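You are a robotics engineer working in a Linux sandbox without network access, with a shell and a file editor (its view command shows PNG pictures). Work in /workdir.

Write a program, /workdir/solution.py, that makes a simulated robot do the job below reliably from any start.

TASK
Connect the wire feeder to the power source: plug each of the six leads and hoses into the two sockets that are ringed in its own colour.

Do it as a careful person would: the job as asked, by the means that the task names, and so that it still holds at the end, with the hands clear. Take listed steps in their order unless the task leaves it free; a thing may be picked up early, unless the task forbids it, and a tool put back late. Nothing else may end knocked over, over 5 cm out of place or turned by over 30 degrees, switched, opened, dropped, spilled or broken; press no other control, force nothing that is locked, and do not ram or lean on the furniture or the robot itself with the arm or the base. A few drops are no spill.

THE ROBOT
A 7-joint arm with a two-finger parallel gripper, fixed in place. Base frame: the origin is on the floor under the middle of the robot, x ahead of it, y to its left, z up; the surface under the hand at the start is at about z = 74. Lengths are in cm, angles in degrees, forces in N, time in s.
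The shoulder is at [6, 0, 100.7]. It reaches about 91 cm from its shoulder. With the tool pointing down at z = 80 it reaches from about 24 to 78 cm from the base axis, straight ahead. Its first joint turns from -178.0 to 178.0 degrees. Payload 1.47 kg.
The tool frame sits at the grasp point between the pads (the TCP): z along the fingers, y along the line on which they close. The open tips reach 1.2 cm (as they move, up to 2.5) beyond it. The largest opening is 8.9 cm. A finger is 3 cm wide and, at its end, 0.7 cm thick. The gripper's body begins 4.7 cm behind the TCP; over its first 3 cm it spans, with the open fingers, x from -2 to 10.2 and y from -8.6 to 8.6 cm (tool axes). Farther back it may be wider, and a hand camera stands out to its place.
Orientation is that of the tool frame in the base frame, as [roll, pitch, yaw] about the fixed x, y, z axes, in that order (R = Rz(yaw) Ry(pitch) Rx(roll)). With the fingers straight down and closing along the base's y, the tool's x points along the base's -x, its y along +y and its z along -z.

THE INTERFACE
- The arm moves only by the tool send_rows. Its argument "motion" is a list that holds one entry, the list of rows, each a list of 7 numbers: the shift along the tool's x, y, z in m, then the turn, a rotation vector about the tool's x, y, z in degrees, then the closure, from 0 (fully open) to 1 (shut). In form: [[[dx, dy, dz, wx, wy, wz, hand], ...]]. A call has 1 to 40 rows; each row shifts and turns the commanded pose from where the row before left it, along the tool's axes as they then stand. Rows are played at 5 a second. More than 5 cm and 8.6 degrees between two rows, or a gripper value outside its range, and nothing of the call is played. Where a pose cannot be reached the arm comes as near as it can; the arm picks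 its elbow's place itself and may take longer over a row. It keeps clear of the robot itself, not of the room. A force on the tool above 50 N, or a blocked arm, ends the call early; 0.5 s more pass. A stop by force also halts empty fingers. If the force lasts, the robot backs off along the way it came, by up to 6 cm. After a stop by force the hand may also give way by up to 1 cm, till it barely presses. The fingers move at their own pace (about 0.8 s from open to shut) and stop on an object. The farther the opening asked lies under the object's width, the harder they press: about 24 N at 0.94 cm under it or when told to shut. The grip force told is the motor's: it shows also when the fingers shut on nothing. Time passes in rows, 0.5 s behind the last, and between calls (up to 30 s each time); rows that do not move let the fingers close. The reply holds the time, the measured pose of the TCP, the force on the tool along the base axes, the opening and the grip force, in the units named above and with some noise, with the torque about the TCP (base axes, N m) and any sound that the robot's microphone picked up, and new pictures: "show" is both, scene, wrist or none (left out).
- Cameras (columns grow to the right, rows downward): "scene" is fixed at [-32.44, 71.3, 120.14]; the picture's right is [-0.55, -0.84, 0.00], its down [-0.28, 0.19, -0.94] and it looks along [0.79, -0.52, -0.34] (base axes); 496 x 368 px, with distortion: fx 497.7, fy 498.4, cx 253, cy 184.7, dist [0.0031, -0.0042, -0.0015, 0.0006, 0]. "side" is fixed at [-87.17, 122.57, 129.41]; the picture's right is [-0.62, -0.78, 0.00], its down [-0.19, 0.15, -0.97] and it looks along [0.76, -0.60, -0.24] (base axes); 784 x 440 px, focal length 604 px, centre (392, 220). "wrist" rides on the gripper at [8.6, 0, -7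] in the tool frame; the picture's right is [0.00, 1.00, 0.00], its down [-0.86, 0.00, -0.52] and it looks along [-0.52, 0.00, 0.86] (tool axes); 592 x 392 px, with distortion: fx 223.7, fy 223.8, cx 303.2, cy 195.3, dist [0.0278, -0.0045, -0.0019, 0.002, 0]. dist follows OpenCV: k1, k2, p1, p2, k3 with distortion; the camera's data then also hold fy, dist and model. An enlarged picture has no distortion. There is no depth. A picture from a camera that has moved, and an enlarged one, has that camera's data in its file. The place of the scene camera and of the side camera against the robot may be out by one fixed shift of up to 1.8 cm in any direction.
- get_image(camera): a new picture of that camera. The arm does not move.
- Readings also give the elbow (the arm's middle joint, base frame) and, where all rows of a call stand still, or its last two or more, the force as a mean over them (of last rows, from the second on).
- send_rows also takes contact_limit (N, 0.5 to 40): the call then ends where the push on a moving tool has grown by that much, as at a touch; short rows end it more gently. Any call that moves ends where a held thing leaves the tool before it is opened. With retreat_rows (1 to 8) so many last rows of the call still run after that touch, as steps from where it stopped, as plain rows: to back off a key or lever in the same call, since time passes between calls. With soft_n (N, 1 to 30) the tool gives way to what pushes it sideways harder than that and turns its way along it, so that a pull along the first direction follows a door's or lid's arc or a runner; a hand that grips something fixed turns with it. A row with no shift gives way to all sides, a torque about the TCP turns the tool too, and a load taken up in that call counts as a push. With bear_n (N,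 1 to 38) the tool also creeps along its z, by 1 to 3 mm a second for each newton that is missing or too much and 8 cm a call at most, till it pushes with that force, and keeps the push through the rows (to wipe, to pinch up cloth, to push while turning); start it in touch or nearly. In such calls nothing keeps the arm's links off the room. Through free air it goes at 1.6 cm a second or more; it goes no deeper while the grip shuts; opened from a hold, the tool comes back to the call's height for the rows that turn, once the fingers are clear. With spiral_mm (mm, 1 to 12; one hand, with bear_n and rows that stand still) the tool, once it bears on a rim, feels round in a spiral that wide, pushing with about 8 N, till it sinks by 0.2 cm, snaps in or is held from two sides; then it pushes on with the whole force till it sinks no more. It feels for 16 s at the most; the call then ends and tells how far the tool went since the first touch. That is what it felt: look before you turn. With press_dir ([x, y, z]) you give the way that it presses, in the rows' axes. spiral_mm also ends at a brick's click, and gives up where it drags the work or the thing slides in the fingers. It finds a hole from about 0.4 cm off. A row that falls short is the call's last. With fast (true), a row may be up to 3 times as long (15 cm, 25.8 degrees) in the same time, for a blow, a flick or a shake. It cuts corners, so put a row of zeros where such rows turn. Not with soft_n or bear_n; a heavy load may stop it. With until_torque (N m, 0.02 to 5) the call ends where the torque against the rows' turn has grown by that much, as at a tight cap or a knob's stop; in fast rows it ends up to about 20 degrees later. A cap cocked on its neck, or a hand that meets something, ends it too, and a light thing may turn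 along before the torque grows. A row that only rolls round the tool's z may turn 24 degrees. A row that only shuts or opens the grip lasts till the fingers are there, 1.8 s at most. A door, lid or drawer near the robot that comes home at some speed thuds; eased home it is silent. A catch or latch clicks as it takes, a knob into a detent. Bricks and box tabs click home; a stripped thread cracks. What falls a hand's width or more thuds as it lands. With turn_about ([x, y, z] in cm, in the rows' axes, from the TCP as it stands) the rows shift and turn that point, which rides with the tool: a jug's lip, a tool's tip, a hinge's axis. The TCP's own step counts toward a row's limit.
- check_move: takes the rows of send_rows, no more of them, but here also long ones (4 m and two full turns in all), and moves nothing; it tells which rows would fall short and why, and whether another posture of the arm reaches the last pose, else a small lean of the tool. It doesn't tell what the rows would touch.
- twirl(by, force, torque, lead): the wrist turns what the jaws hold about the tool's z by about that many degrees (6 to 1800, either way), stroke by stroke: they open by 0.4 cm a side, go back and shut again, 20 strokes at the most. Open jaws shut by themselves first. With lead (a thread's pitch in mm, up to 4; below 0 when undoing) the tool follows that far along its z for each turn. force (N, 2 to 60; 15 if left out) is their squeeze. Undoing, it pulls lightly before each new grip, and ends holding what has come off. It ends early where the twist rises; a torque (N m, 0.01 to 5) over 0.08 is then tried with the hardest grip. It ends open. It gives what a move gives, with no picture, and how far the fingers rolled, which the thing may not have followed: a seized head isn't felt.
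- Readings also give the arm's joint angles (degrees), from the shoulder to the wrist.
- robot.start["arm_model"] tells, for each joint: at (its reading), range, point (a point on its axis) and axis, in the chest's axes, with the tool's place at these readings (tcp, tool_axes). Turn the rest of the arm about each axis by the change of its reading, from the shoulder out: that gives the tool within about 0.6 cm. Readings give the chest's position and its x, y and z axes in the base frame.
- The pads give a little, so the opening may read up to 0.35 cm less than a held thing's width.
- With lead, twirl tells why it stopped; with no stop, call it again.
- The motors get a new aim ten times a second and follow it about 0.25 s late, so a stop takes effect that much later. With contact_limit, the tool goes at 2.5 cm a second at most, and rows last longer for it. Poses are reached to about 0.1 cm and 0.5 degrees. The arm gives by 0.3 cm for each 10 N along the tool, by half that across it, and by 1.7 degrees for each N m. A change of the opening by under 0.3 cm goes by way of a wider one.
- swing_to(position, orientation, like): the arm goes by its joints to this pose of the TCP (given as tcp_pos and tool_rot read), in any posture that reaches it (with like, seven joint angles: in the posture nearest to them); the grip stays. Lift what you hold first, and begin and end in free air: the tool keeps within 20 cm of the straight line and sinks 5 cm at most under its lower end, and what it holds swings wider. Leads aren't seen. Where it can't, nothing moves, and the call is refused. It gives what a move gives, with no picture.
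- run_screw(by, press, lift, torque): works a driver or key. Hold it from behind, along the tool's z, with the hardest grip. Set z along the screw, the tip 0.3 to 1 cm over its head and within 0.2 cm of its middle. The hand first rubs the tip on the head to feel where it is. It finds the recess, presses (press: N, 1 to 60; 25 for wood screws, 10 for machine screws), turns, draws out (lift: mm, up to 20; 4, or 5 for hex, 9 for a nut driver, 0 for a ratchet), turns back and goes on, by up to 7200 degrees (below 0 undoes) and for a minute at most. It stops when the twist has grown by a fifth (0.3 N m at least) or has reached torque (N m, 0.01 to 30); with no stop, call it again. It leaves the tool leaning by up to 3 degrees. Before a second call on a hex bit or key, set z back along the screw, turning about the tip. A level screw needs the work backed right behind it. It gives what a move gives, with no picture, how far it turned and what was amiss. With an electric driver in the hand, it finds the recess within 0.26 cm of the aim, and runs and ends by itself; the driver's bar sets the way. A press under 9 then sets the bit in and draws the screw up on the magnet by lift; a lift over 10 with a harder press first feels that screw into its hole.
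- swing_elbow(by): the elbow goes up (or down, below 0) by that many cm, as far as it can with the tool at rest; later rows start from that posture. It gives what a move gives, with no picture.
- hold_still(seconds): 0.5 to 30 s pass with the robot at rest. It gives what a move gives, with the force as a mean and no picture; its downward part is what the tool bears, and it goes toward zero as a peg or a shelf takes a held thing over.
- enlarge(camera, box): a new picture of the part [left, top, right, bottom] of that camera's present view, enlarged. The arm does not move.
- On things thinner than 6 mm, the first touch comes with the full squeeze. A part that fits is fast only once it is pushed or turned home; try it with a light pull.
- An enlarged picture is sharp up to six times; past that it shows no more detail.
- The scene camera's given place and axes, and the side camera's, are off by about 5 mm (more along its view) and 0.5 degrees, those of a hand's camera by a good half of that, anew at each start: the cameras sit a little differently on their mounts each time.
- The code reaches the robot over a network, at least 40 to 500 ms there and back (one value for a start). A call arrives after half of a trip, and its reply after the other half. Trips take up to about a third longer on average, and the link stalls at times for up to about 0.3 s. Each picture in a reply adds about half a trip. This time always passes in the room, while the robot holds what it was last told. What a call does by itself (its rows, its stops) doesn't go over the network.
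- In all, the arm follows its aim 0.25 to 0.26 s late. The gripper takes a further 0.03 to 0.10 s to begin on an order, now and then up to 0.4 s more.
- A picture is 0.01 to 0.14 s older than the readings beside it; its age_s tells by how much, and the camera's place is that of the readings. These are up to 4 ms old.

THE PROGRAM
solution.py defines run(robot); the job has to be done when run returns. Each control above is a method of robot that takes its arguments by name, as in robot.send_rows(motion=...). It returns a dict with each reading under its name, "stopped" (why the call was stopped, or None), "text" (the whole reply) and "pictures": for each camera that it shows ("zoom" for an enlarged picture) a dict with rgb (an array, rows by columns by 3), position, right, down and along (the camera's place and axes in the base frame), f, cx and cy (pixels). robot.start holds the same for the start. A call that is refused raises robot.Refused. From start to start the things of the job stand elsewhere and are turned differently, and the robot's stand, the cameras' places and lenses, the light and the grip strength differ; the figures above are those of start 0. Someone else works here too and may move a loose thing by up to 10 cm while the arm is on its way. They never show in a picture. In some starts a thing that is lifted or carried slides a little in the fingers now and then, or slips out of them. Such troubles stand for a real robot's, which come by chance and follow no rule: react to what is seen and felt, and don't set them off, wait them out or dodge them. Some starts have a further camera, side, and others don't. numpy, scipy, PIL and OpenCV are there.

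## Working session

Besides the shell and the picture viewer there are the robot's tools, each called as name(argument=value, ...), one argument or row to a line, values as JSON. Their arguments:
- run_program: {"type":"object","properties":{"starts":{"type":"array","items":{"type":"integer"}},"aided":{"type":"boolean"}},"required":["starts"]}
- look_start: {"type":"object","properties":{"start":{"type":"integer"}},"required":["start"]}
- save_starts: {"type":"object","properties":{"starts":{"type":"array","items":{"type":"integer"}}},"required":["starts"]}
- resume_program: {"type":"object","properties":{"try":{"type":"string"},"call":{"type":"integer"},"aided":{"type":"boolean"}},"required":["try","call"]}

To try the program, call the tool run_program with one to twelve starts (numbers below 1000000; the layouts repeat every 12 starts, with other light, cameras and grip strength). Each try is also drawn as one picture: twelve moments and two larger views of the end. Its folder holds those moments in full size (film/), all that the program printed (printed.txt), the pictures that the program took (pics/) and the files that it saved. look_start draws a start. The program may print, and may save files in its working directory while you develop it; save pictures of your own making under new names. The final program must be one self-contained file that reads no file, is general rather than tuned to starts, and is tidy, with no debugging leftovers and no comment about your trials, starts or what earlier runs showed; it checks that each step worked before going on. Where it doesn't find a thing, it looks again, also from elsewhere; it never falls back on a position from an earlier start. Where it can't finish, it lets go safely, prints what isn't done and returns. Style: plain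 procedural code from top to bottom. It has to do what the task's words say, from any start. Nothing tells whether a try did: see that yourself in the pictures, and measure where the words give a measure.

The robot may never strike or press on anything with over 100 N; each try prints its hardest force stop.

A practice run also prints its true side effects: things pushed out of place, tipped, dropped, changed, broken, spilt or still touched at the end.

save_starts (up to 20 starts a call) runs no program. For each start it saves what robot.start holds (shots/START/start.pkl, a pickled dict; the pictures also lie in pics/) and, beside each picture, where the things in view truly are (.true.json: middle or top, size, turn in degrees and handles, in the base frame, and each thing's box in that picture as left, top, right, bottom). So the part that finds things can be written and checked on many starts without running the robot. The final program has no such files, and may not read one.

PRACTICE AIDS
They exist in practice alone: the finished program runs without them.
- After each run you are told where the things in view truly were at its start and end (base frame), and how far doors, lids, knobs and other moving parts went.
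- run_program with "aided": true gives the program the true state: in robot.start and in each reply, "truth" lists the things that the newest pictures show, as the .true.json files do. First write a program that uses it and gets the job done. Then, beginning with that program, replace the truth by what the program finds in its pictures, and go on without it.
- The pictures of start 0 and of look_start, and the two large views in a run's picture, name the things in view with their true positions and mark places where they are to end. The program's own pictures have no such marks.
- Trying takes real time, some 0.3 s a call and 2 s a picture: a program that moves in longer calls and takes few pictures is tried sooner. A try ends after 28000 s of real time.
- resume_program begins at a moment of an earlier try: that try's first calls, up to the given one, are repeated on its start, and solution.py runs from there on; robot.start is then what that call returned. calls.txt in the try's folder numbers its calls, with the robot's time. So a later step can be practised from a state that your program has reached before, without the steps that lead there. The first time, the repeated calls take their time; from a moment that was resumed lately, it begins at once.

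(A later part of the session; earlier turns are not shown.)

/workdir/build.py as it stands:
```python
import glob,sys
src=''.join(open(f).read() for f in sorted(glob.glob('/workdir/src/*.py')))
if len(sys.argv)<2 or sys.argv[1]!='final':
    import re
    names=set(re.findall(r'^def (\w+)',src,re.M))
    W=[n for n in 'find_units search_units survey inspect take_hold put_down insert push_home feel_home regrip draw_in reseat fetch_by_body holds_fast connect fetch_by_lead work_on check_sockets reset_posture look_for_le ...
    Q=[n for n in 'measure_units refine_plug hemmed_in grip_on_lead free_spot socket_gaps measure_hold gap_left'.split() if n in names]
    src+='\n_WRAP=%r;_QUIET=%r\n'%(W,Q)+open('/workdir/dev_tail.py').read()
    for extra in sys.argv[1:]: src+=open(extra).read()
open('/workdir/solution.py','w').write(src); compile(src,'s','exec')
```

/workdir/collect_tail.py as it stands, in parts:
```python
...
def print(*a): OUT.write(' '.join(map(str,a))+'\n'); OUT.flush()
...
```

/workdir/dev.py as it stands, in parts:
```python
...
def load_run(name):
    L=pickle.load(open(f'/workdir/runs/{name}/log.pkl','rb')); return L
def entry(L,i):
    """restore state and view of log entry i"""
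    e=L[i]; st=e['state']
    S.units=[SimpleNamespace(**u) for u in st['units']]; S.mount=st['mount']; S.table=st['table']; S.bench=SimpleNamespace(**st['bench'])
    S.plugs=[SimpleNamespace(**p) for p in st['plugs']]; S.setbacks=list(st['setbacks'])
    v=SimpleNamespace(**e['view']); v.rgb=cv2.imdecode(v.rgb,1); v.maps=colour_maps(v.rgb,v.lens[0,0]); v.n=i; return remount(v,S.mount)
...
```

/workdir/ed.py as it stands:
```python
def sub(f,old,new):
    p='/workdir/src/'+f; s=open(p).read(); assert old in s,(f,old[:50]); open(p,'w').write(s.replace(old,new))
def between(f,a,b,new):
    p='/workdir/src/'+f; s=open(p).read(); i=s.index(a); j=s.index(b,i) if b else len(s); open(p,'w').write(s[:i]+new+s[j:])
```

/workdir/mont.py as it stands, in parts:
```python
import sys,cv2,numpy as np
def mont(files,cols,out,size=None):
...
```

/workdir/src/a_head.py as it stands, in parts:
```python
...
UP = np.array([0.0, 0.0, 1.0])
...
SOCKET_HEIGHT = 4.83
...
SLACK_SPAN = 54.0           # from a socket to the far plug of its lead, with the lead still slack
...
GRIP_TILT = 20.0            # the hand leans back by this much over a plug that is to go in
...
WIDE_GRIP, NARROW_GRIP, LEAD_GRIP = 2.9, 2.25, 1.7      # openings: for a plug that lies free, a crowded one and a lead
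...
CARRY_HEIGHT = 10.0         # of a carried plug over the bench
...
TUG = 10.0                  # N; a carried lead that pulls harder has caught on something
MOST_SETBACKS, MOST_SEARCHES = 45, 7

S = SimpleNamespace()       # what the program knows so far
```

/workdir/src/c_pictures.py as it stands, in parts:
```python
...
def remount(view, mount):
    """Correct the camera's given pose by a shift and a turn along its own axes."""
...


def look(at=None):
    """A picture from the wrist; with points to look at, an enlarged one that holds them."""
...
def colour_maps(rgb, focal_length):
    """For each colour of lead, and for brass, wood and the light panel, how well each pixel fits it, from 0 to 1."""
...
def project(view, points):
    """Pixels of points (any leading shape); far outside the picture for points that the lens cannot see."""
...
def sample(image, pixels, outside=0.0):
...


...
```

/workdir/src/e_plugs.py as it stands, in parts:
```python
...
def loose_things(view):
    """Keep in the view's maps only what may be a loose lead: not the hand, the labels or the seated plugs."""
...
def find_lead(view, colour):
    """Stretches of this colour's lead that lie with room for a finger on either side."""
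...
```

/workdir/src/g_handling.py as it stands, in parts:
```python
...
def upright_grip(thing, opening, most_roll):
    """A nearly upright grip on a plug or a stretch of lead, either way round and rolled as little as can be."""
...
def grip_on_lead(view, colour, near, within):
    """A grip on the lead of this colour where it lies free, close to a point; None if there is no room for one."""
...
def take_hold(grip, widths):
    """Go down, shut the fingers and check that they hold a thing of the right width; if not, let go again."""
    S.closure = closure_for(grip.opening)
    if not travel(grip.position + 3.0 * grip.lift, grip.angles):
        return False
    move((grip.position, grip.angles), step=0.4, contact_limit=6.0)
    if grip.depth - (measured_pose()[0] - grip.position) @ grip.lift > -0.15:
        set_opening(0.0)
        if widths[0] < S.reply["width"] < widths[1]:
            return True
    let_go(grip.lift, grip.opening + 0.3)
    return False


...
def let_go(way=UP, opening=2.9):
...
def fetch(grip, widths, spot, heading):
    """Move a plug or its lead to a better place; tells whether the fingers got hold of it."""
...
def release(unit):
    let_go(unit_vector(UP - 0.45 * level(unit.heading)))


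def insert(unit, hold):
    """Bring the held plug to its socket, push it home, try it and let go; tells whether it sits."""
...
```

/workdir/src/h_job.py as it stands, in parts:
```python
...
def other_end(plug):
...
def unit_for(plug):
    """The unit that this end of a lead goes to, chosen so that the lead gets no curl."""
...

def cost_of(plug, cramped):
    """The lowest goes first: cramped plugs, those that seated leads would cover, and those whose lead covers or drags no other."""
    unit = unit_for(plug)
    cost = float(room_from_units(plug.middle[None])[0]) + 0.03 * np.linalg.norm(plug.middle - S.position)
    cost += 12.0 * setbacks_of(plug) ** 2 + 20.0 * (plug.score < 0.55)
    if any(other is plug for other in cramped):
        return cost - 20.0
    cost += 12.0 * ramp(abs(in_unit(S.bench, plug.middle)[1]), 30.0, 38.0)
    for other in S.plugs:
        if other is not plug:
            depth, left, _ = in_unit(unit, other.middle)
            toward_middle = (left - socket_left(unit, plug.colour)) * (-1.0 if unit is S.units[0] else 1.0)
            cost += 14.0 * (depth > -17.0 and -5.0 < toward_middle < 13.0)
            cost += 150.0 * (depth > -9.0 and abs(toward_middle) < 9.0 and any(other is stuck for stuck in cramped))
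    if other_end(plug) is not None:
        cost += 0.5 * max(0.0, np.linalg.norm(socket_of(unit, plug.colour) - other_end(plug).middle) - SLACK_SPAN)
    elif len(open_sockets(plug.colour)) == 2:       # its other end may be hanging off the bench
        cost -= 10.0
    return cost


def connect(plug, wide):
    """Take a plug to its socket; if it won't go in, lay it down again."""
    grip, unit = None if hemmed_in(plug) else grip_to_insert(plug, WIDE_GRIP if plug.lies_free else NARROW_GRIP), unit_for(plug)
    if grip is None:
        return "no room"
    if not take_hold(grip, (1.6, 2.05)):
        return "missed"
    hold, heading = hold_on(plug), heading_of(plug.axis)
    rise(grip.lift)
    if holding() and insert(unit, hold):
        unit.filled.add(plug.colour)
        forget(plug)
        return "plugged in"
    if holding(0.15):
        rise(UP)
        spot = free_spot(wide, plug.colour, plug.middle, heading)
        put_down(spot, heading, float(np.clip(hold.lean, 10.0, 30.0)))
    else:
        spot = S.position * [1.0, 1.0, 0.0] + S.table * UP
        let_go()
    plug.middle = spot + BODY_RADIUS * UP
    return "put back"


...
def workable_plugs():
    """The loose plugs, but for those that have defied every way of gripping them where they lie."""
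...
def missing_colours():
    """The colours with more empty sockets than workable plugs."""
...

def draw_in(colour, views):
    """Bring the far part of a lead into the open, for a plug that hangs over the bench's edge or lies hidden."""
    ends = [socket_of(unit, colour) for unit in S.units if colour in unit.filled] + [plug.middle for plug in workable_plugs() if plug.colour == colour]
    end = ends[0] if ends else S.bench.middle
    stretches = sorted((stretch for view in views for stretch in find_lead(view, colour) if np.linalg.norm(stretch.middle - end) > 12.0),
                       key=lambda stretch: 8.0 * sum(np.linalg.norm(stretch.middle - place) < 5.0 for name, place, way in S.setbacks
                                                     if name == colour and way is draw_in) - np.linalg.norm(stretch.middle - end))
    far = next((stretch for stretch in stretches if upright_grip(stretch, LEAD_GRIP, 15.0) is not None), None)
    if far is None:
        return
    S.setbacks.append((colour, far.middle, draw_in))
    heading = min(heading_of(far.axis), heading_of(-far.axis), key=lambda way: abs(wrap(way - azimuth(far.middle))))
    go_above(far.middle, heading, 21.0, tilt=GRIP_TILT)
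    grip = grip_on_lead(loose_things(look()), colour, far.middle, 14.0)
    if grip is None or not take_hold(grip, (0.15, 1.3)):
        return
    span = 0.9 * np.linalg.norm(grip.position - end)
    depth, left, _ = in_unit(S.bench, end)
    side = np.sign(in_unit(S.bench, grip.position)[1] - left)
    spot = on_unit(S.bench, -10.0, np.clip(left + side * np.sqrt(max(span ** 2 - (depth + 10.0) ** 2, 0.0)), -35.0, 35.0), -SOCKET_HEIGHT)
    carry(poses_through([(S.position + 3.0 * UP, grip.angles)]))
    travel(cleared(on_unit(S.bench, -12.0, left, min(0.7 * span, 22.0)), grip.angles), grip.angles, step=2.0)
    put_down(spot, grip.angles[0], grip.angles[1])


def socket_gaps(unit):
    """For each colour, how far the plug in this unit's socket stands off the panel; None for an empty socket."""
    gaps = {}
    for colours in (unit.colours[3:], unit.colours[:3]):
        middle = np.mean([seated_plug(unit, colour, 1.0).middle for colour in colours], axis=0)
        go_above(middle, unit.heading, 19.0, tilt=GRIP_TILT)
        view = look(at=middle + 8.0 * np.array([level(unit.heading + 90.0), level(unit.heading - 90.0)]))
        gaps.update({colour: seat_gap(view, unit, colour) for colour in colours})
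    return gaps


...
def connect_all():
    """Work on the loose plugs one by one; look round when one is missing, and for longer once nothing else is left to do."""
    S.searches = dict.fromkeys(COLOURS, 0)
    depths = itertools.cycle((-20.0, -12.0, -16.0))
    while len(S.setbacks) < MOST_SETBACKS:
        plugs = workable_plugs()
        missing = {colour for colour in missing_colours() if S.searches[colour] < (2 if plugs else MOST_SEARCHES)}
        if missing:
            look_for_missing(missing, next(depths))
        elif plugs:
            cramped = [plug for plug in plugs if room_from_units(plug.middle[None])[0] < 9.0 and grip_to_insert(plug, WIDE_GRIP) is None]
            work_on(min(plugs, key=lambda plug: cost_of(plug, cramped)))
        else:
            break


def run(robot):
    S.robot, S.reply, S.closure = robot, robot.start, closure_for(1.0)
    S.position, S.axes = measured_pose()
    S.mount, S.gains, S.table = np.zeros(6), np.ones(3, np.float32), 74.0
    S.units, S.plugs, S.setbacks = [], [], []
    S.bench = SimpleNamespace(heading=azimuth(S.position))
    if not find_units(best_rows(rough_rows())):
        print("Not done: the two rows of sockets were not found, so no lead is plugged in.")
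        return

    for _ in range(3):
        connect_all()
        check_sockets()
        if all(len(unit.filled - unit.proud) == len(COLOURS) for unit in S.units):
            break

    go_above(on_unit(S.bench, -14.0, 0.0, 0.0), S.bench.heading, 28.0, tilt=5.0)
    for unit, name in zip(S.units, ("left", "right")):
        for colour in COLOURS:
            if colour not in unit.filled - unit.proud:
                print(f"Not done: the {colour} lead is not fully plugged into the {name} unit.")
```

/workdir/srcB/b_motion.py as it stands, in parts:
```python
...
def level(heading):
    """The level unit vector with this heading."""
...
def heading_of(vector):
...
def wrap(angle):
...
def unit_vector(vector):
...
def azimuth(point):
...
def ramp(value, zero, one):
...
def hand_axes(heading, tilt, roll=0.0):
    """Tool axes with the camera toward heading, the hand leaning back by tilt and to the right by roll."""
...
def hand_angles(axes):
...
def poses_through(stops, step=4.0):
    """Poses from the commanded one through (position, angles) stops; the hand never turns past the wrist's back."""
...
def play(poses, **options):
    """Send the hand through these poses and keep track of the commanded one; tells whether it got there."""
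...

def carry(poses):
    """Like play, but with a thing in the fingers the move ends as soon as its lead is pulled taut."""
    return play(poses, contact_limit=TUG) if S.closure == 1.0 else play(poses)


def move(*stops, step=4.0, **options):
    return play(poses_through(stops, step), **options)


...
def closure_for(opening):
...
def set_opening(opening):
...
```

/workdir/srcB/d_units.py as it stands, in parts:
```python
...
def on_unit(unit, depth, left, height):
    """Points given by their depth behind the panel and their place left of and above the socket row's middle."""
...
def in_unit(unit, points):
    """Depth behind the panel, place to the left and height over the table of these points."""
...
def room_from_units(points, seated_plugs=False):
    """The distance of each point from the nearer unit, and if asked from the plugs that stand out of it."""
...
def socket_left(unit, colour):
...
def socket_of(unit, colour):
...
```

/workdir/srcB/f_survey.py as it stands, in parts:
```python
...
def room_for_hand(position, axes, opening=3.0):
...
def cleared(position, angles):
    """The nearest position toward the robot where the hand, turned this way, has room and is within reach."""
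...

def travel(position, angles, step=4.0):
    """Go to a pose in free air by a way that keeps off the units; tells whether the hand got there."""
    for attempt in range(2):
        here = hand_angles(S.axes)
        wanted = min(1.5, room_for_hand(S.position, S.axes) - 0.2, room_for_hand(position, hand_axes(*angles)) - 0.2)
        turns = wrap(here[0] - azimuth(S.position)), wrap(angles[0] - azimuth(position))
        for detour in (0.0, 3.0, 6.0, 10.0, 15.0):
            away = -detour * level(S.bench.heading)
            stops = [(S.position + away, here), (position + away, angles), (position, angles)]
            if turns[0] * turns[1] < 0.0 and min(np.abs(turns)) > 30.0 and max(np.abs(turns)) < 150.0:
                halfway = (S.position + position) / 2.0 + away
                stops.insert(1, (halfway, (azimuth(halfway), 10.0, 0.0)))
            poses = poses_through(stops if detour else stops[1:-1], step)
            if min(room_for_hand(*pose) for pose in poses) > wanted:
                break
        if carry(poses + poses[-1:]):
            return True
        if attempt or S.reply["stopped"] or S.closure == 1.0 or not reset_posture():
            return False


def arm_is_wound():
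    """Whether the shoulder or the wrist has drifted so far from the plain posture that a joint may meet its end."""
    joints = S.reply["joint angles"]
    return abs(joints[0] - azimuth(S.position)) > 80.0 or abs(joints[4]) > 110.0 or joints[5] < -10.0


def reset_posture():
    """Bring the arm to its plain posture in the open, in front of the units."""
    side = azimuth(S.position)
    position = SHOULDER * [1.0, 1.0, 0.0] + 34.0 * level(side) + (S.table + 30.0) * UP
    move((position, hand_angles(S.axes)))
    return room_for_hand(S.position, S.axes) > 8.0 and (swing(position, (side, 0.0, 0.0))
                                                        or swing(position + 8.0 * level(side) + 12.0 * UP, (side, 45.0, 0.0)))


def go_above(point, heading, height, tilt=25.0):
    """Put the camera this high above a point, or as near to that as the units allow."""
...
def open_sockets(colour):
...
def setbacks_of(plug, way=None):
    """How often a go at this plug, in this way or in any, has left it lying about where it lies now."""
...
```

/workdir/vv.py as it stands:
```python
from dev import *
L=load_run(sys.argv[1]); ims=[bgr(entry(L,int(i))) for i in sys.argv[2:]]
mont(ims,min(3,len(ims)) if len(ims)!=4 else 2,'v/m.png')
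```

View /workdir/v/m.png

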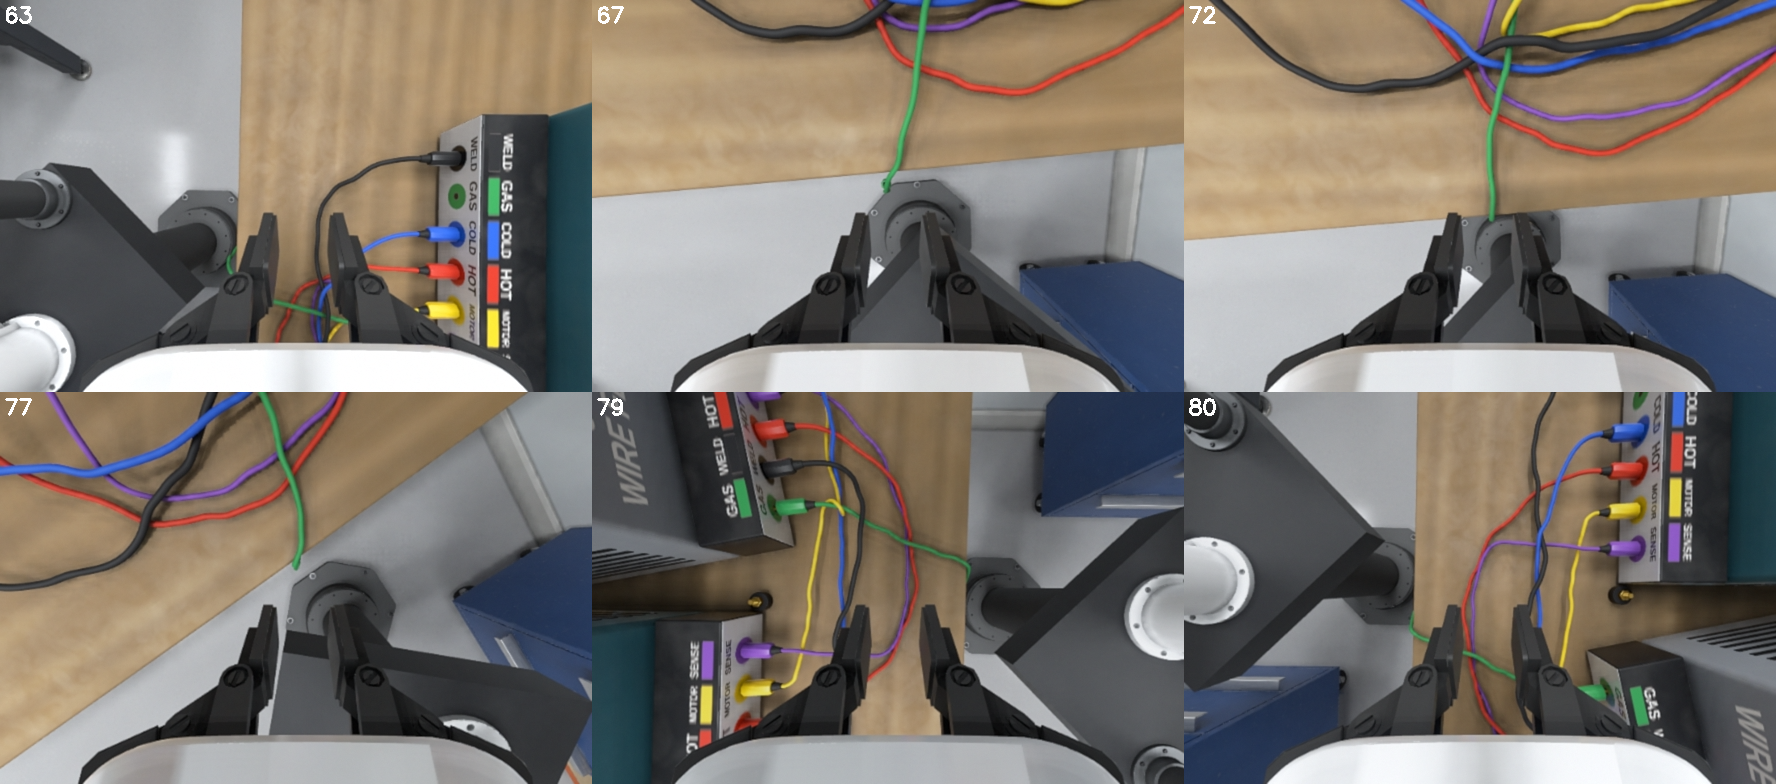

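```bash
cd /workdir && sed -n '737,742p' runs/021_start61/out.txt | sed 's/  */ /g' | grep "\.c" | cut -c1-120; python3 vv.py 021_start61 78 27 28; cat > /tmp/t.py <<'EOF'
import sys; sys.path.insert(0,'/workdir')
from dev import *
for run in sorted(glob.glob('runs/020*')):
    run=run.split('/')[1]; L=load_run(run); E=[]
    st=L[8]
    for i in range(2,8):
        v=entry(L,8); S_=S; e=L[i]; v=SimpleNamespace(**e['view']); v.rgb=cv2.imdecode(v.rgb,1); v.maps=colour_maps(v.rgb,v.lens[0,0]); remount(v,S.mount)
        if v.place[2]<100: continue
        d=np.arange(-45,-10,.25); l=in_unit(S.bench,v.place)[1]+np.arange(-15,15.1,3)
        P=on_unit(S.bench,d[:,None],l[None,:],-SOCKET_HEIGHT); w=sample(v.maps['wood'],project(v,P))
        for k in range(len(l)):
            j=np.argmax(ndimage.uniform_filter1d(w[:,k],5)>.8)
            if j>0 and w[max(0,j-8):j-2,k].mean()<.1: E.append((l[k],d[j]))
    E=np.array(E); fit=optimize.least_squares(lambda p:p[0]+p[1]*E[:,0]-E[:,1],[-30,0],loss='cauchy').x
    out=[]
    for p in S.plugs:
        dd,ll,_=in_unit(S.bench,p.middle); out.append((round(float(dd-fit[0]-fit[1]*ll),1),p.colour[:3],round(float(dd))))
    print(run,int(run[9:])%12,'edge',fit.round(2),sorted(out)[:3])
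EOF
python3 /tmp/t.py 2>&1 | tr -d "'"
```

```text
 .c352 t1004 send_ 1 show [52.61,13.07,96.14] [-42.0,29.0,-0.0] F [-1.9,21.4,-24.1] w 2.72 J [11,-4,14,128,-35,50,89] 
 .c353 t1007 send_ 8 [34.75,28.84,97.58] [-44.0,31.0,-0.0] F [0.0,0.0,-0.5] w 2.87 J [26,-9,34,127,-27,70,113] 
 .c354 t1008 send_ 1 show [34.75,28.84,97.58] [-43.0,31.0,-0.0] F [-0.8,-0.5,0.2] w 2.87 J [26,-9,34,127,-27,70,113] 
 .c355 t1016 send_ 30 [37.43,26.52,97.33] [136.0,31.0,-0.0] F [0.5,1.0,0.6] w 2.87 J [68,-5,-42,123,27,74,-120] 
020_start36 0 edge [-26.74  -0.03] [(1.1, bla, -27), (3.8, gre, -24), (6.0, gre, -20)]
020_start38 2 edge [-29.2   -0.07] [(3.9, bla, -27), (4.2, bla, -22), (7.3, gre, -25)]
020_start40 4 edge [-2.887e+01 -1.000e-02] [(4.7, bla, -25), (6.2, bla, -22), (6.5, gre, -23)]
020_start41 5 edge [-28.82  -0.16] [(2.2, bla, -20), (6.3, gre, -29), (8.6, gre, -16)]
020_start43 7 edge [-3.424e+01 -2.000e-02] [(1.9, bla, -33), (4.1, bla, -29), (7.1, gre, -27)]
020_start44 8 edge [-31.27  -0.  ] [(3.9, bla, -27), (8.0, bla, -23), (9.0, gre, -22)]
020_start46 10 edge [-32.19  -0.11] [(3.9, bla, -32), (6.3, bla, -22), (7.6, gre, -21)]
020_start47 11 edge [-30.43   0.15] [(0.7, blu, -26), (2.4, bla, -34), (2.7, bla, -24)]
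020_start49 1 edge [-3.048e+01  3.000e-02] [(1.8, gre, -28), (7.0, bla, -25), (10.3, blu, -19)]
020_start51 3 edge [-28.09   0.08] [(3.3, bla, -27), (4.2, bla, -21), (7.1, gre, -23)]
020_start54 6 edge [-3.068e+01 -1.000e-02] [(3.0, bla, -28), (7.8, bla, -22), (8.3, gre, -23)]
020_start57 9 edge [-31.56   0.11] [(4.8, bla, -31), (4.9, bla, -24), (8.1, gre, -26)]
```

View /workdir/v/m.png

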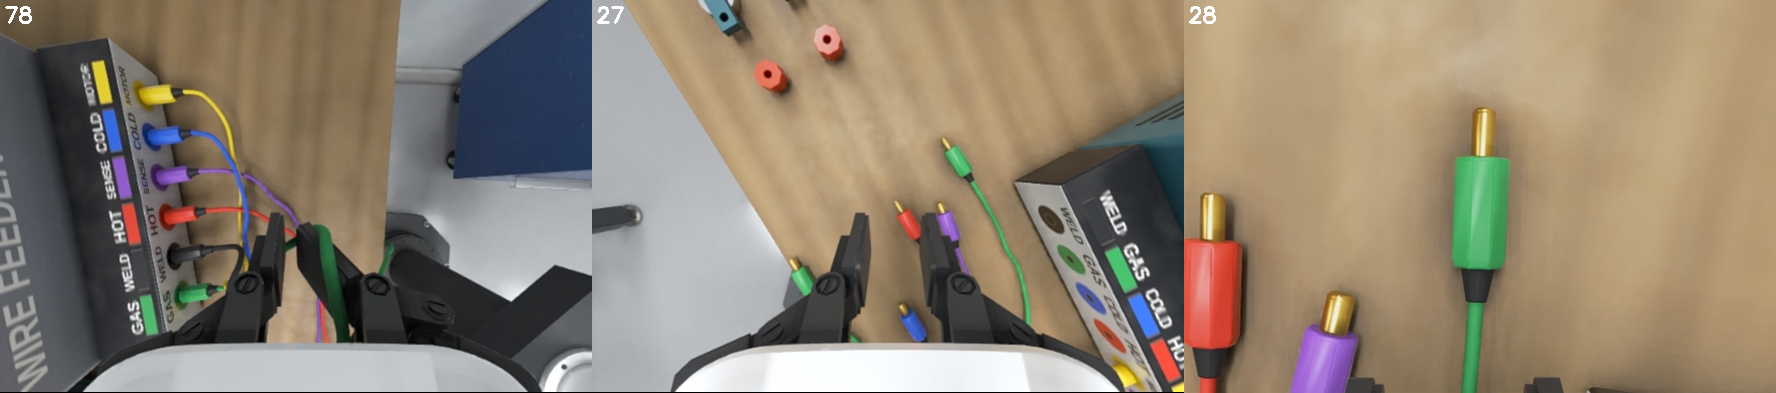

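```bash
cd /workdir && cat tail_test.py; cat > /tmp/e5.py <<'EOF'
import sys; sys.path.insert(0,'/workdir')
from ed import *
between('b_motion.py','def carry(poses):','def move(','''def carry(poses):
    """Like play, but while a lead may hang on the hand, the move ends as soon as that is pulled taut."""
    return play(poses, contact_limit=TUG) if S.wary else play(poses)


''')
between('f_survey.py','def travel(position, angles, step=4.0):','def arm_is_wound():','''def way_to(position, angles, step):
    """Poses that lead to this one and keep off the units."""
    here = hand_angles(S.axes)
    wanted = min(1.5, room_for_hand(S.position, S.axes) - 0.2, room_for_hand(position, hand_axes(*angles)) - 0.2)
    turns = wrap(here[0] - azimuth(S.position)), wrap(angles[0] - azimuth(position))
    for detour in (0.0, 3.0, 6.0, 10.0, 15.0):
        away = -detour * level(S.bench.heading)
        stops = [(S.position + away, here), (position + away, angles), (position, angles)]
        if turns[0] * turns[1] < 0.0 and min(np.abs(turns)) > 30.0 and max(np.abs(turns)) < 150.0:
            halfway = (S.position + position) / 2.0 + away
            stops.insert(1, (halfway, (azimuth(halfway), 10.0, 0.0)))
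        poses = poses_through(stops if detour else stops[1:-1], step)
        if min(room_for_hand(*pose) for pose in poses) > wanted:
            break
    return poses + poses[-1:]


def shake_free():
    """Give way to a lead that has caught on the empty hand, and draw the spread fingers up out of it."""
    closure, angles = S.closure, (hand_angles(S.axes)[0], 0.0, 0.0)
    low = S.position + 12.0 * unit_vector(np.array(S.reply["wrist_force"]))
    low[2] = max(low[2], S.table + CARRY_HEIGHT + 2.0)
    carry(way_to(cleared(low, angles), angles, 4.0))
    set_opening(5.0)
    carry(way_to(cleared(S.position + 14.0 * UP, angles), angles, 4.0))
    S.closure = closure


def travel(position, angles, step=4.0):
    """Go to a pose in free air; tells whether the hand got there."""
    for last in (False, True):
        if carry(way_to(position, angles, step)):
            return True
        if last or S.closure == 1.0:
            return False
        if S.reply["stopped"]:
            S.wary = True
            shake_free()
        elif not reset_posture():
            return False


''')
sub('f_survey.py','''    move((position, hand_angles(S.axes)))
    return room_for_hand(S.position, S.axes) > 8.0 and (swing''','''    if not carry(poses_through([(position, hand_angles(S.axes))])) and S.reply["stopped"]:
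        return False
    return room_for_hand(S.position, S.axes) > 8.0 and (swing''')
sub('g_handling.py','''    move((grip.position, grip.angles), step=0.4, contact_limit=6.0)
''','''    S.wary = True
    move((grip.position, grip.angles), step=0.4, contact_limit=6.0)
''')
sub('g_handling.py','''    let_go(unit_vector(UP - 0.45 * level(unit.heading)))
''','''    let_go(unit_vector(UP - 0.45 * level(unit.heading)))
    S.wary = bool(S.reply["stopped"])
''')
sub('h_job.py','S.robot, S.reply, S.closure = robot, robot.start, closure_for(1.0)','S.robot, S.reply, S.closure, S.wary = robot, robot.start, closure_for(1.0), False')
between('h_job.py','def draw_in(colour, views):','def socket_gaps(unit):','''def draw_in(colour, views):
    """Draw the far part of a lead toward its other end, for a plug that hangs over the bench's edge or lies hidden."""
    ends = ([on_unit(unit, -11.0, socket_left(unit, colour), -SOCKET_HEIGHT) for unit in S.units if colour in unit.filled]
            + [plug.middle for plug in workable_plugs() if plug.colour == colour] + [S.bench.middle])
    end = on_unit(S.bench, -11.0, in_unit(S.bench, ends[0])[1], -SOCKET_HEIGHT)
    missed = [place for name, place, way in S.setbacks if name == colour and way is draw_in]
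    stretches = sorted((stretch for view in views for stretch in find_lead(view, colour) if np.linalg.norm(stretch.middle - end) > 6.0),
                       key=lambda stretch: 8.0 * sum(np.linalg.norm(stretch.middle - place) < 5.0 for place in missed) - np.linalg.norm(stretch.middle - end))
    far = next((stretch for stretch in stretches if upright_grip(stretch, LEAD_GRIP, 15.0) is not None), None)
    if far is None:
        return
    heading = min(heading_of(far.axis), heading_of(-far.axis), key=lambda way: abs(wrap(way - azimuth(far.middle))))
    go_above(far.middle, heading, 21.0, tilt=GRIP_TILT)
    grip = grip_on_lead(loose_things(look()), colour, far.middle, 14.0)
    depth, left, _ = in_unit(S.bench, far.middle)
    spot = on_unit(S.bench, -11.0, left + np.clip(in_unit(S.bench, end)[1] - left, -13.0, 13.0), -SOCKET_HEIGHT)
    if grip is None or not fetch(grip, (0.15, 1.3), spot, grip.angles[0]):
        S.setbacks.append((colour, far.middle, draw_in))


''')
sub('h_job.py','''    depth, left, _ = in_unit(S.bench, far.middle)
    spot = on_unit(S.bench, -11.0, left + np.clip(in_unit(S.bench, end)[1] - left, -13.0, 13.0), -SOCKET_HEIGHT)
''','''    left = in_unit(S.bench, far.middle)[1]
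    spot = on_unit(S.bench, -11.0, left + np.clip(in_unit(S.bench, end)[1] - left, -13.0, 13.0), -SOCKET_HEIGHT)
''')
sub('h_job.py','''        missing = {colour for colour in missing_colours() if S.searches[colour] < (2 if plugs else MOST_SEARCHES)}
''','''        missing = {colour for colour in missing_colours()
                   if S.searches[colour] < (MOST_SEARCHES if not plugs else 2 if len(open_sockets(colour)) == 2 else MOST_SEARCHES - 2)}
''')
sub('a_head.py','MOST_SETBACKS, MOST_SEARCHES = 45, 7','MOST_SETBACKS, MOST_SEARCHES = 45, 8')
between('h_job.py','def cost_of(plug, cramped):','def connect(plug, wide):','''def nearer_the_edge(plug, other):
    """Whether this end of a lead lies well out toward the bench's edge, where a move of the other end could push it over."""
    return in_unit(S.bench, plug.middle)[0] < min(-23.0, in_unit(S.bench, other.middle)[0] - 7.0)


def cost_of(plug, cramped):
    """The lowest goes first: cramped plugs, those that seated leads would cover, and those whose lead covers or drags no other."""
    unit, partner = unit_for(plug), other_end(plug)
    cost = 0.03 * np.linalg.norm(plug.middle - S.position) + 12.0 * setbacks_of(plug) ** 2 + 20.0 * (plug.score < 0.55)
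    if any(other is plug for other in cramped):
        return cost + room_from_units(plug.middle[None])[0] - 20.0
    leading = partner if partner is not None and nearer_the_edge(plug, partner) else plug
    cost += room_from_units(leading.middle[None])[0] + 12.0 * ramp(abs(in_unit(S.bench, plug.middle)[1]), 30.0, 38.0)
    for other in S.plugs:
        if other is not plug:
            depth, left, _ = in_unit(unit, other.middle)
            toward_middle = (left - socket_left(unit, plug.colour)) * (-1.0 if unit is S.units[0] else 1.0)
            cost += 14.0 * (depth > -17.0 and -5.0 < toward_middle < 13.0)
            cost += 150.0 * (depth > -9.0 and abs(toward_middle) < 9.0 and any(other is stuck for stuck in cramped))
    if partner is not None:
        cost += 0.5 * max(0.0, np.linalg.norm(socket_of(unit, plug.colour) - partner.middle) - SLACK_SPAN) + 40.0 * nearer_the_edge(partner, plug)
    elif len(open_sockets(plug.colour)) == 2:       # its other end may be hanging off the bench
        cost -= 10.0
    return cost


''')
EOF
python3 /tmp/e5.py; python3 build.py; grep -n "closure == 1.0\|S.wary" src/*.py | cut -c1-140
```

```text
def run(robot):
    robot=_Robot(robot)
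    S.robot, S.reply, S.closure = robot, robot.start, closure_for(1.0)
    S.position, S.axes = measured_pose()
    S.mount, S.gains, S.table = np.zeros(6), np.ones(3, np.float32), 74.0
    S.units, S.plugs, S.setbacks = [], [], []
    S.bench = SimpleNamespace(heading=azimuth(S.position))
    side = azimuth(S.position); position=S.position.copy()
    for dr,dz,t in ((0,0,0),(8,12,45),(14,18,65)):
        p=position+dr*level(side)+dz*UP
        o=Rotation.from_matrix(hand_axes(side,t,0)).as_euler("xyz", degrees=True)
        try:
            r=robot.swing_to(position=list(map(float,p)),orientation=list(map(float,o)),like=[side,0.,0.,115.,0.,40.,0.]); print(dr,dz,t,r['joint angles'],r['text'][:300]); break
        except robot.Refused as e: print('refused',dr,dz,t,e)
src/b_motion.py:114:    return play(poses, contact_limit=TUG) if S.wary else play(poses)
src/f_survey.py:54:        if last or S.closure == 1.0:
src/f_survey.py:57:            S.wary = True
src/g_handling.py:72:    S.wary = True
src/g_handling.py:217:    S.wary = bool(S.reply["stopped"])
src/h_job.py:199:    S.robot, S.reply, S.closure, S.wary = robot, robot.start, closure_for(1.0), False
```

```bash
cd /workdir && ls && wc -l src/*.py && cat build.py
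```

```text
build.py
c.sh
collect_tail.py
dev.py
dev_tail.py
ed.py
exp1.py
geo.py
lib0.py
mont.py
p.py
pf.sh
pics
runs
s.sh
shots
solution.py
src
srcB
src_v2
src_v3
src_v4
start0
t1.py
t10.py
t11.py
t12.py
t13.py
t14.py
t15.py
t16.py
t17.py
t18.py
t19.py
t2.py
t3.py
t4.py
t5.py
t6.py
t7.py
t8.py
t9.py
tail_test.py
tt.py
v
vv.py
   57 src/a_head.py
  151 src/b_motion.py
  113 src/c_pictures.py
  162 src/d_units.py
  222 src/e_plugs.py
  247 src/f_survey.py
  260 src/g_handling.py
  218 src/h_job.py
 1430 total
import glob,sys
src=''.join(open(f).read() for f in sorted(glob.glob('/workdir/src/*.py')))
if len(sys.argv)<2 or sys.argv[1]!='final':
    import re
    names=set(re.findall(r'^def (\w+)',src,re.M))
    W=[n for n in 'find_units search_units survey inspect take_hold put_down insert push_home feel_home regrip draw_in reseat fetch_by_body holds_fast connect fetch_by_lead work_on check_sockets reset_posture look_for_lead recover'.split() if n in names]
    Q=[n for n in 'measure_units refine_plug hemmed_in grip_on_lead free_spot socket_gaps measure_hold gap_left'.split() if n in names]
    src+='\n_WRAP=%r;_QUIET=%r\n'%(W,Q)+open('/workdir/dev_tail.py').read()
    for extra in sys.argv[1:]: src+=open(extra).read()
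open('/workdir/solution.py','w').write(src); compile(src,'s','exec')
```

```bash
cd /workdir && cat src/a_head.py src/b_motion.py
```

```text
"""Plug six leads into the colour-matched sockets of a power source and a wire feeder.

Lengths are in cm and angles in degrees, in the robot's base frame.  The hand works with its
camera on the side of the plug's pin and leans back over the lead, which keeps the wrist far from
its limits and the held plug in view.
"""
import functools
import itertools
from types import SimpleNamespace

import cv2
import numpy as np
from scipy import ndimage, optimize
from scipy.spatial.transform import Rotation

COLOURS = ("black", "green", "blue", "red", "yellow", "purple")
WOOD_COLOUR = np.array([1.0, 0.835, 0.62])
UP = np.array([0.0, 0.0, 1.0])

# The robot.
SHOULDER = np.array([6.0, 0.0, 100.7])
CAMERA = np.array([8.6, 0.0, -7.0])     # in the tool frame
ARM_LENGTH, WRIST_OFFSET, HAND_LENGTH = 64.0, 7.6, 26.5
FULL_OPENING = 8.88
TIP_REACH = 2.45            # of the nearly shut fingers, beyond the TCP
FINGER_HALF_WIDTH = 1.5
FINGER_THICKNESS = 0.7
STIFFNESS = 20.0            # N per cm, of the arm and the pads along a held plug

# The units: a row of sockets on the face of a ledge, in front of a taller case.
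SOCKET_HEIGHT = 4.83
SLOTS = 5.0 * (np.arange(6) - 2.5)
RING_RADIUS = 1.8
LEDGE_DEPTH, LEDGE_HALF_WIDTH, LEDGE_HEIGHT = 7.0, 16.7, 8.8
CASE_DEPTH, CASE_HALF_WIDTH, CASE_HEIGHT = 30.0, 17.3, 25.0

# The plugs: a brass pin, a coloured eight-sided body and a black boot, in that order.
BODY_HALF_LENGTH, BODY_RADIUS, CHAMFER = 1.8, 0.89, 0.1
SEATED_LENGTH = 5.0         # of what stands out of a socket
PIN_LENGTH = dict(black=1.8, green=1.6, blue=1.6, red=1.6, yellow=1.4, purple=1.4)
PIN_RADIUS = dict(black=0.6, green=0.4, blue=0.4, red=0.4, yellow=0.5, purple=0.5)
PIN_PLAY = 0.12             # a pin lies this far under the middle of its ring
SLACK_SPAN = 54.0           # from a socket to the far plug of its lead, with the lead still slack

# Handling.
GRIP_TILT = 20.0            # the hand leans back by this much over a plug that is to go in
GRIP_BEHIND = 1.0           # the TCP behind the body's middle, so that the fingers stay off the panel
GRIP_DEPTH = 0.8            # the fingers' lowest corner under the plug's axis
WIDE_GRIP, NARROW_GRIP, LEAD_GRIP = 2.9, 2.25, 1.7      # openings: for a plug that lies free, a crowded one and a lead
LEAST_TILT = 13.0           # with less, the camera would meet the case as the plug goes in
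CARRY_HEIGHT = 10.0         # of a carried plug over the bench
SEATED_GAP = 0.28           # a plug that stands farther off the panel has not snapped in
PUSH = 25.0                 # N, about twice what a plug needs to snap in
TUG = 10.0                  # N; a carried lead that pulls harder has caught on something
MOST_SETBACKS, MOST_SEARCHES = 45, 8

S = SimpleNamespace()       # what the program knows so far


# ---------------------------------------------------------------- geometry

def level(heading):
    """The level unit vector with this heading."""
    return np.array([np.cos(np.radians(heading)), np.sin(np.radians(heading)), 0.0])


def heading_of(vector):
    return float(np.degrees(np.arctan2(vector[1], vector[0])))


def wrap(angle):
    return (angle + 180.0) % 360.0 - 180.0


def unit_vector(vector):
    return vector / np.linalg.norm(vector, axis=-1, keepdims=True)


def azimuth(point):
    return heading_of(np.asarray(point) - SHOULDER)


def ramp(value, zero, one):
    return np.clip((value - zero) / (one - zero), 0.0, 1.0)


def hand_axes(heading, tilt, roll=0.0):
    """Tool axes with the camera toward heading, the hand leaning back by tilt and to the right by roll."""
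    turn = Rotation.from_euler("ZXY", [heading, roll, -tilt], degrees=True)
    return turn.as_matrix() @ np.diag([1.0, -1.0, -1.0])


def hand_angles(axes):
    heading, roll, tilt = Rotation.from_matrix(axes @ np.diag([1.0, -1.0, -1.0])).as_euler("ZXY", degrees=True)
    return np.array([heading, -tilt, roll])


def in_reach(position, axes):
    """Whether the wrist joint of a hand at this pose lies within the arm's length of the shoulder."""
    wrist = (position - HAND_LENGTH * axes[:, 2] - SHOULDER) @ axes
    return np.hypot(np.hypot(wrist[0], wrist[1]) - WRIST_OFFSET, wrist[2]) < ARM_LENGTH


def hand_parts(opening):
    """Points on the hand and wrist in the tool frame, one array for each convex part."""
    inner, knuckle = opening / 2.0, 5.6 + 0.34 * opening
    parts = (  # the spacing of the points, then two cross-sections: z and the ranges of x and y
        (0.6, (TIP_REACH, -1.55, 1.55, inner, inner + 0.7), (1.3, -1.55, 1.55, inner, inner + 0.7)),
        (0.6, (1.3, -1.55, 1.55, inner, inner + 1.4), (-1.7, -1.55, 1.55, inner, inner + 1.4)),
        (0.15, (-1.5, -1.55, 1.55, inner, inner + 1.9), (-4.45, -1.2, 1.2, 0.0, knuckle)),
        (0.3, (-4.45, -1.2, 1.2, 0.0, knuckle), (-5.1, -1.2, 1.2, 0.0, knuckle)),
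        (0.3, (-5.1, -1.2, 1.2, 0.0, knuckle), (-7.5, -1.2, 1.2, 0.0, 5.2)),
        (1.0, (-4.4, -2.5, 2.5, 0.0, 5.2), (-15.0, -3.8, 3.8, 0.0, 5.0)),
        (1.0, (-8.4, -5.8, -3.0, 0.0, 2.6), (-12.6, -5.8, -3.0, 0.0, 2.6)),
        (1.0, (-6.7, 8.2, 9.6, 0.0, 1.5), (-8.9, 7.4, 11.2, 0.0, 1.5)),
        (1.0, (-8.9, 7.4, 11.2, 0.0, 1.5), (-13.0, 3.5, 6.0, 0.0, 1.0)),
        (1.2, (-15.0, -4.0, 4.0, 0.0, 5.3), (-31.0, -5.0, 5.0, 0.0, 5.3)))
    clouds = []
    for (spacing, near, far), side in itertools.product(parts, (1.0, -1.0)):
        z, x0, x1, y0, y1 = np.linspace(near, far, int(abs(far[0] - near[0]) / spacing) + 2).T
        clouds.append(np.vstack([np.c_[x, side * y, z] for x, y in ((x0, y0), (x0, y1), ((x0 + x1) / 2.0, y1), (x1, y1), (x1, y0))]))
    return clouds


# ---------------------------------------------------------------- moving

def measured_pose():
    return np.array(S.reply["tcp_pos"], float), Rotation.from_euler("xyz", S.reply["tool_rot"], degrees=True).as_matrix()


def poses_through(stops, step=4.0):
    """Poses from the commanded one through (position, angles) stops; the hand never turns past the wrist's back."""
    position, here = S.position, hand_angles(S.axes)
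    turn = wrap(here[0] - azimuth(position))
    if abs(turn) > 120.0 and turn * S.reply["joint angles"][6] > 0.0:
        turn -= 360.0 * np.sign(turn)
    here[0] = azimuth(position) + turn
    poses = []
    for goal, angles in stops:
        angles = np.array([azimuth(goal) + wrap(angles[0] - azimuth(goal)), *angles[1:]])
        count = int(max(1, np.ceil(np.linalg.norm(goal - position) / step), np.ceil(np.abs(angles - here).sum() / 8.0)))
        poses += [(position + share * (goal - position), hand_axes(*(here + share * (angles - here))))
                  for share in np.arange(1, count + 1) / count]
        position, here = goal, angles
    return poses


def play(poses, **options):
    """Send the hand through these poses and keep track of the commanded one; tells whether it got there."""
    for first in range(0, len(poses), 40):
        rows = []
        for position, axes in poses[first:first + 40]:
            turn = Rotation.from_matrix(S.axes.T @ axes).as_rotvec(degrees=True)
            rows.append([*map(float, (position - S.position) @ S.axes / 100.0), *map(float, turn), S.closure])
            S.position, S.axes = position, axes
        S.reply = S.robot.send_rows(motion=[rows], **options)
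        position, axes = measured_pose()
        give = np.linalg.norm(S.reply["wrist_force"]) / STIFFNESS
        lag = Rotation.from_matrix(S.axes.T @ axes).as_rotvec(degrees=True)
        if S.reply["stopped"] or np.linalg.norm(position - S.position) > 0.8 + give or np.linalg.norm(lag) > 4.0 + 5.0 * give:
            S.position, S.axes = position, axes
            return False
        if give < 0.13:     # rows are relative, so in free air the readings keep the reckoning from drifting
            S.position, S.axes = (S.position + position) / 2.0, S.axes @ Rotation.from_rotvec(lag / 2.0, degrees=True).as_matrix()
    return True


def carry(poses):
    """Like play, but while a lead may hang on the hand, the move ends as soon as that is pulled taut."""
    return play(poses, contact_limit=TUG) if S.wary else play(poses)


def move(*stops, step=4.0, **options):
    return play(poses_through(stops, step), **options)


def shift(offset, step=4.0, **options):
    return move((S.position + offset, hand_angles(S.axes)), step=step, **options)


def stand(rows=1, **options):
    return play([(S.position, S.axes)] * rows, **options)


def closure_for(opening):
    return float(np.clip(1.0 - opening / FULL_OPENING, 0.0, 1.0))


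def set_opening(opening):
    S.closure = closure_for(opening)
    stand()


def swing(position, angles):
    """Go by the joints to a pose in free air, with the elbow up."""
    side = azimuth(position)
    like = [side, 0.0, 0.0, 115.0, 0.0, 40.0, float(np.clip(wrap(side - angles[0]), -170.0, 170.0))]
    orientation = Rotation.from_matrix(hand_axes(*angles)).as_euler("xyz", degrees=True)
    try:
        S.reply = S.robot.swing_to(position=list(map(float, position)), orientation=list(map(float, orientation)), like=like)
    except S.robot.Refused:
        return False
    S.position, S.axes = measured_pose()
    if S.reply["stopped"] or np.linalg.norm(S.position - position) > 0.5:
        return False
    S.position, S.axes = np.array(position, float), hand_axes(*angles)
    return True
```

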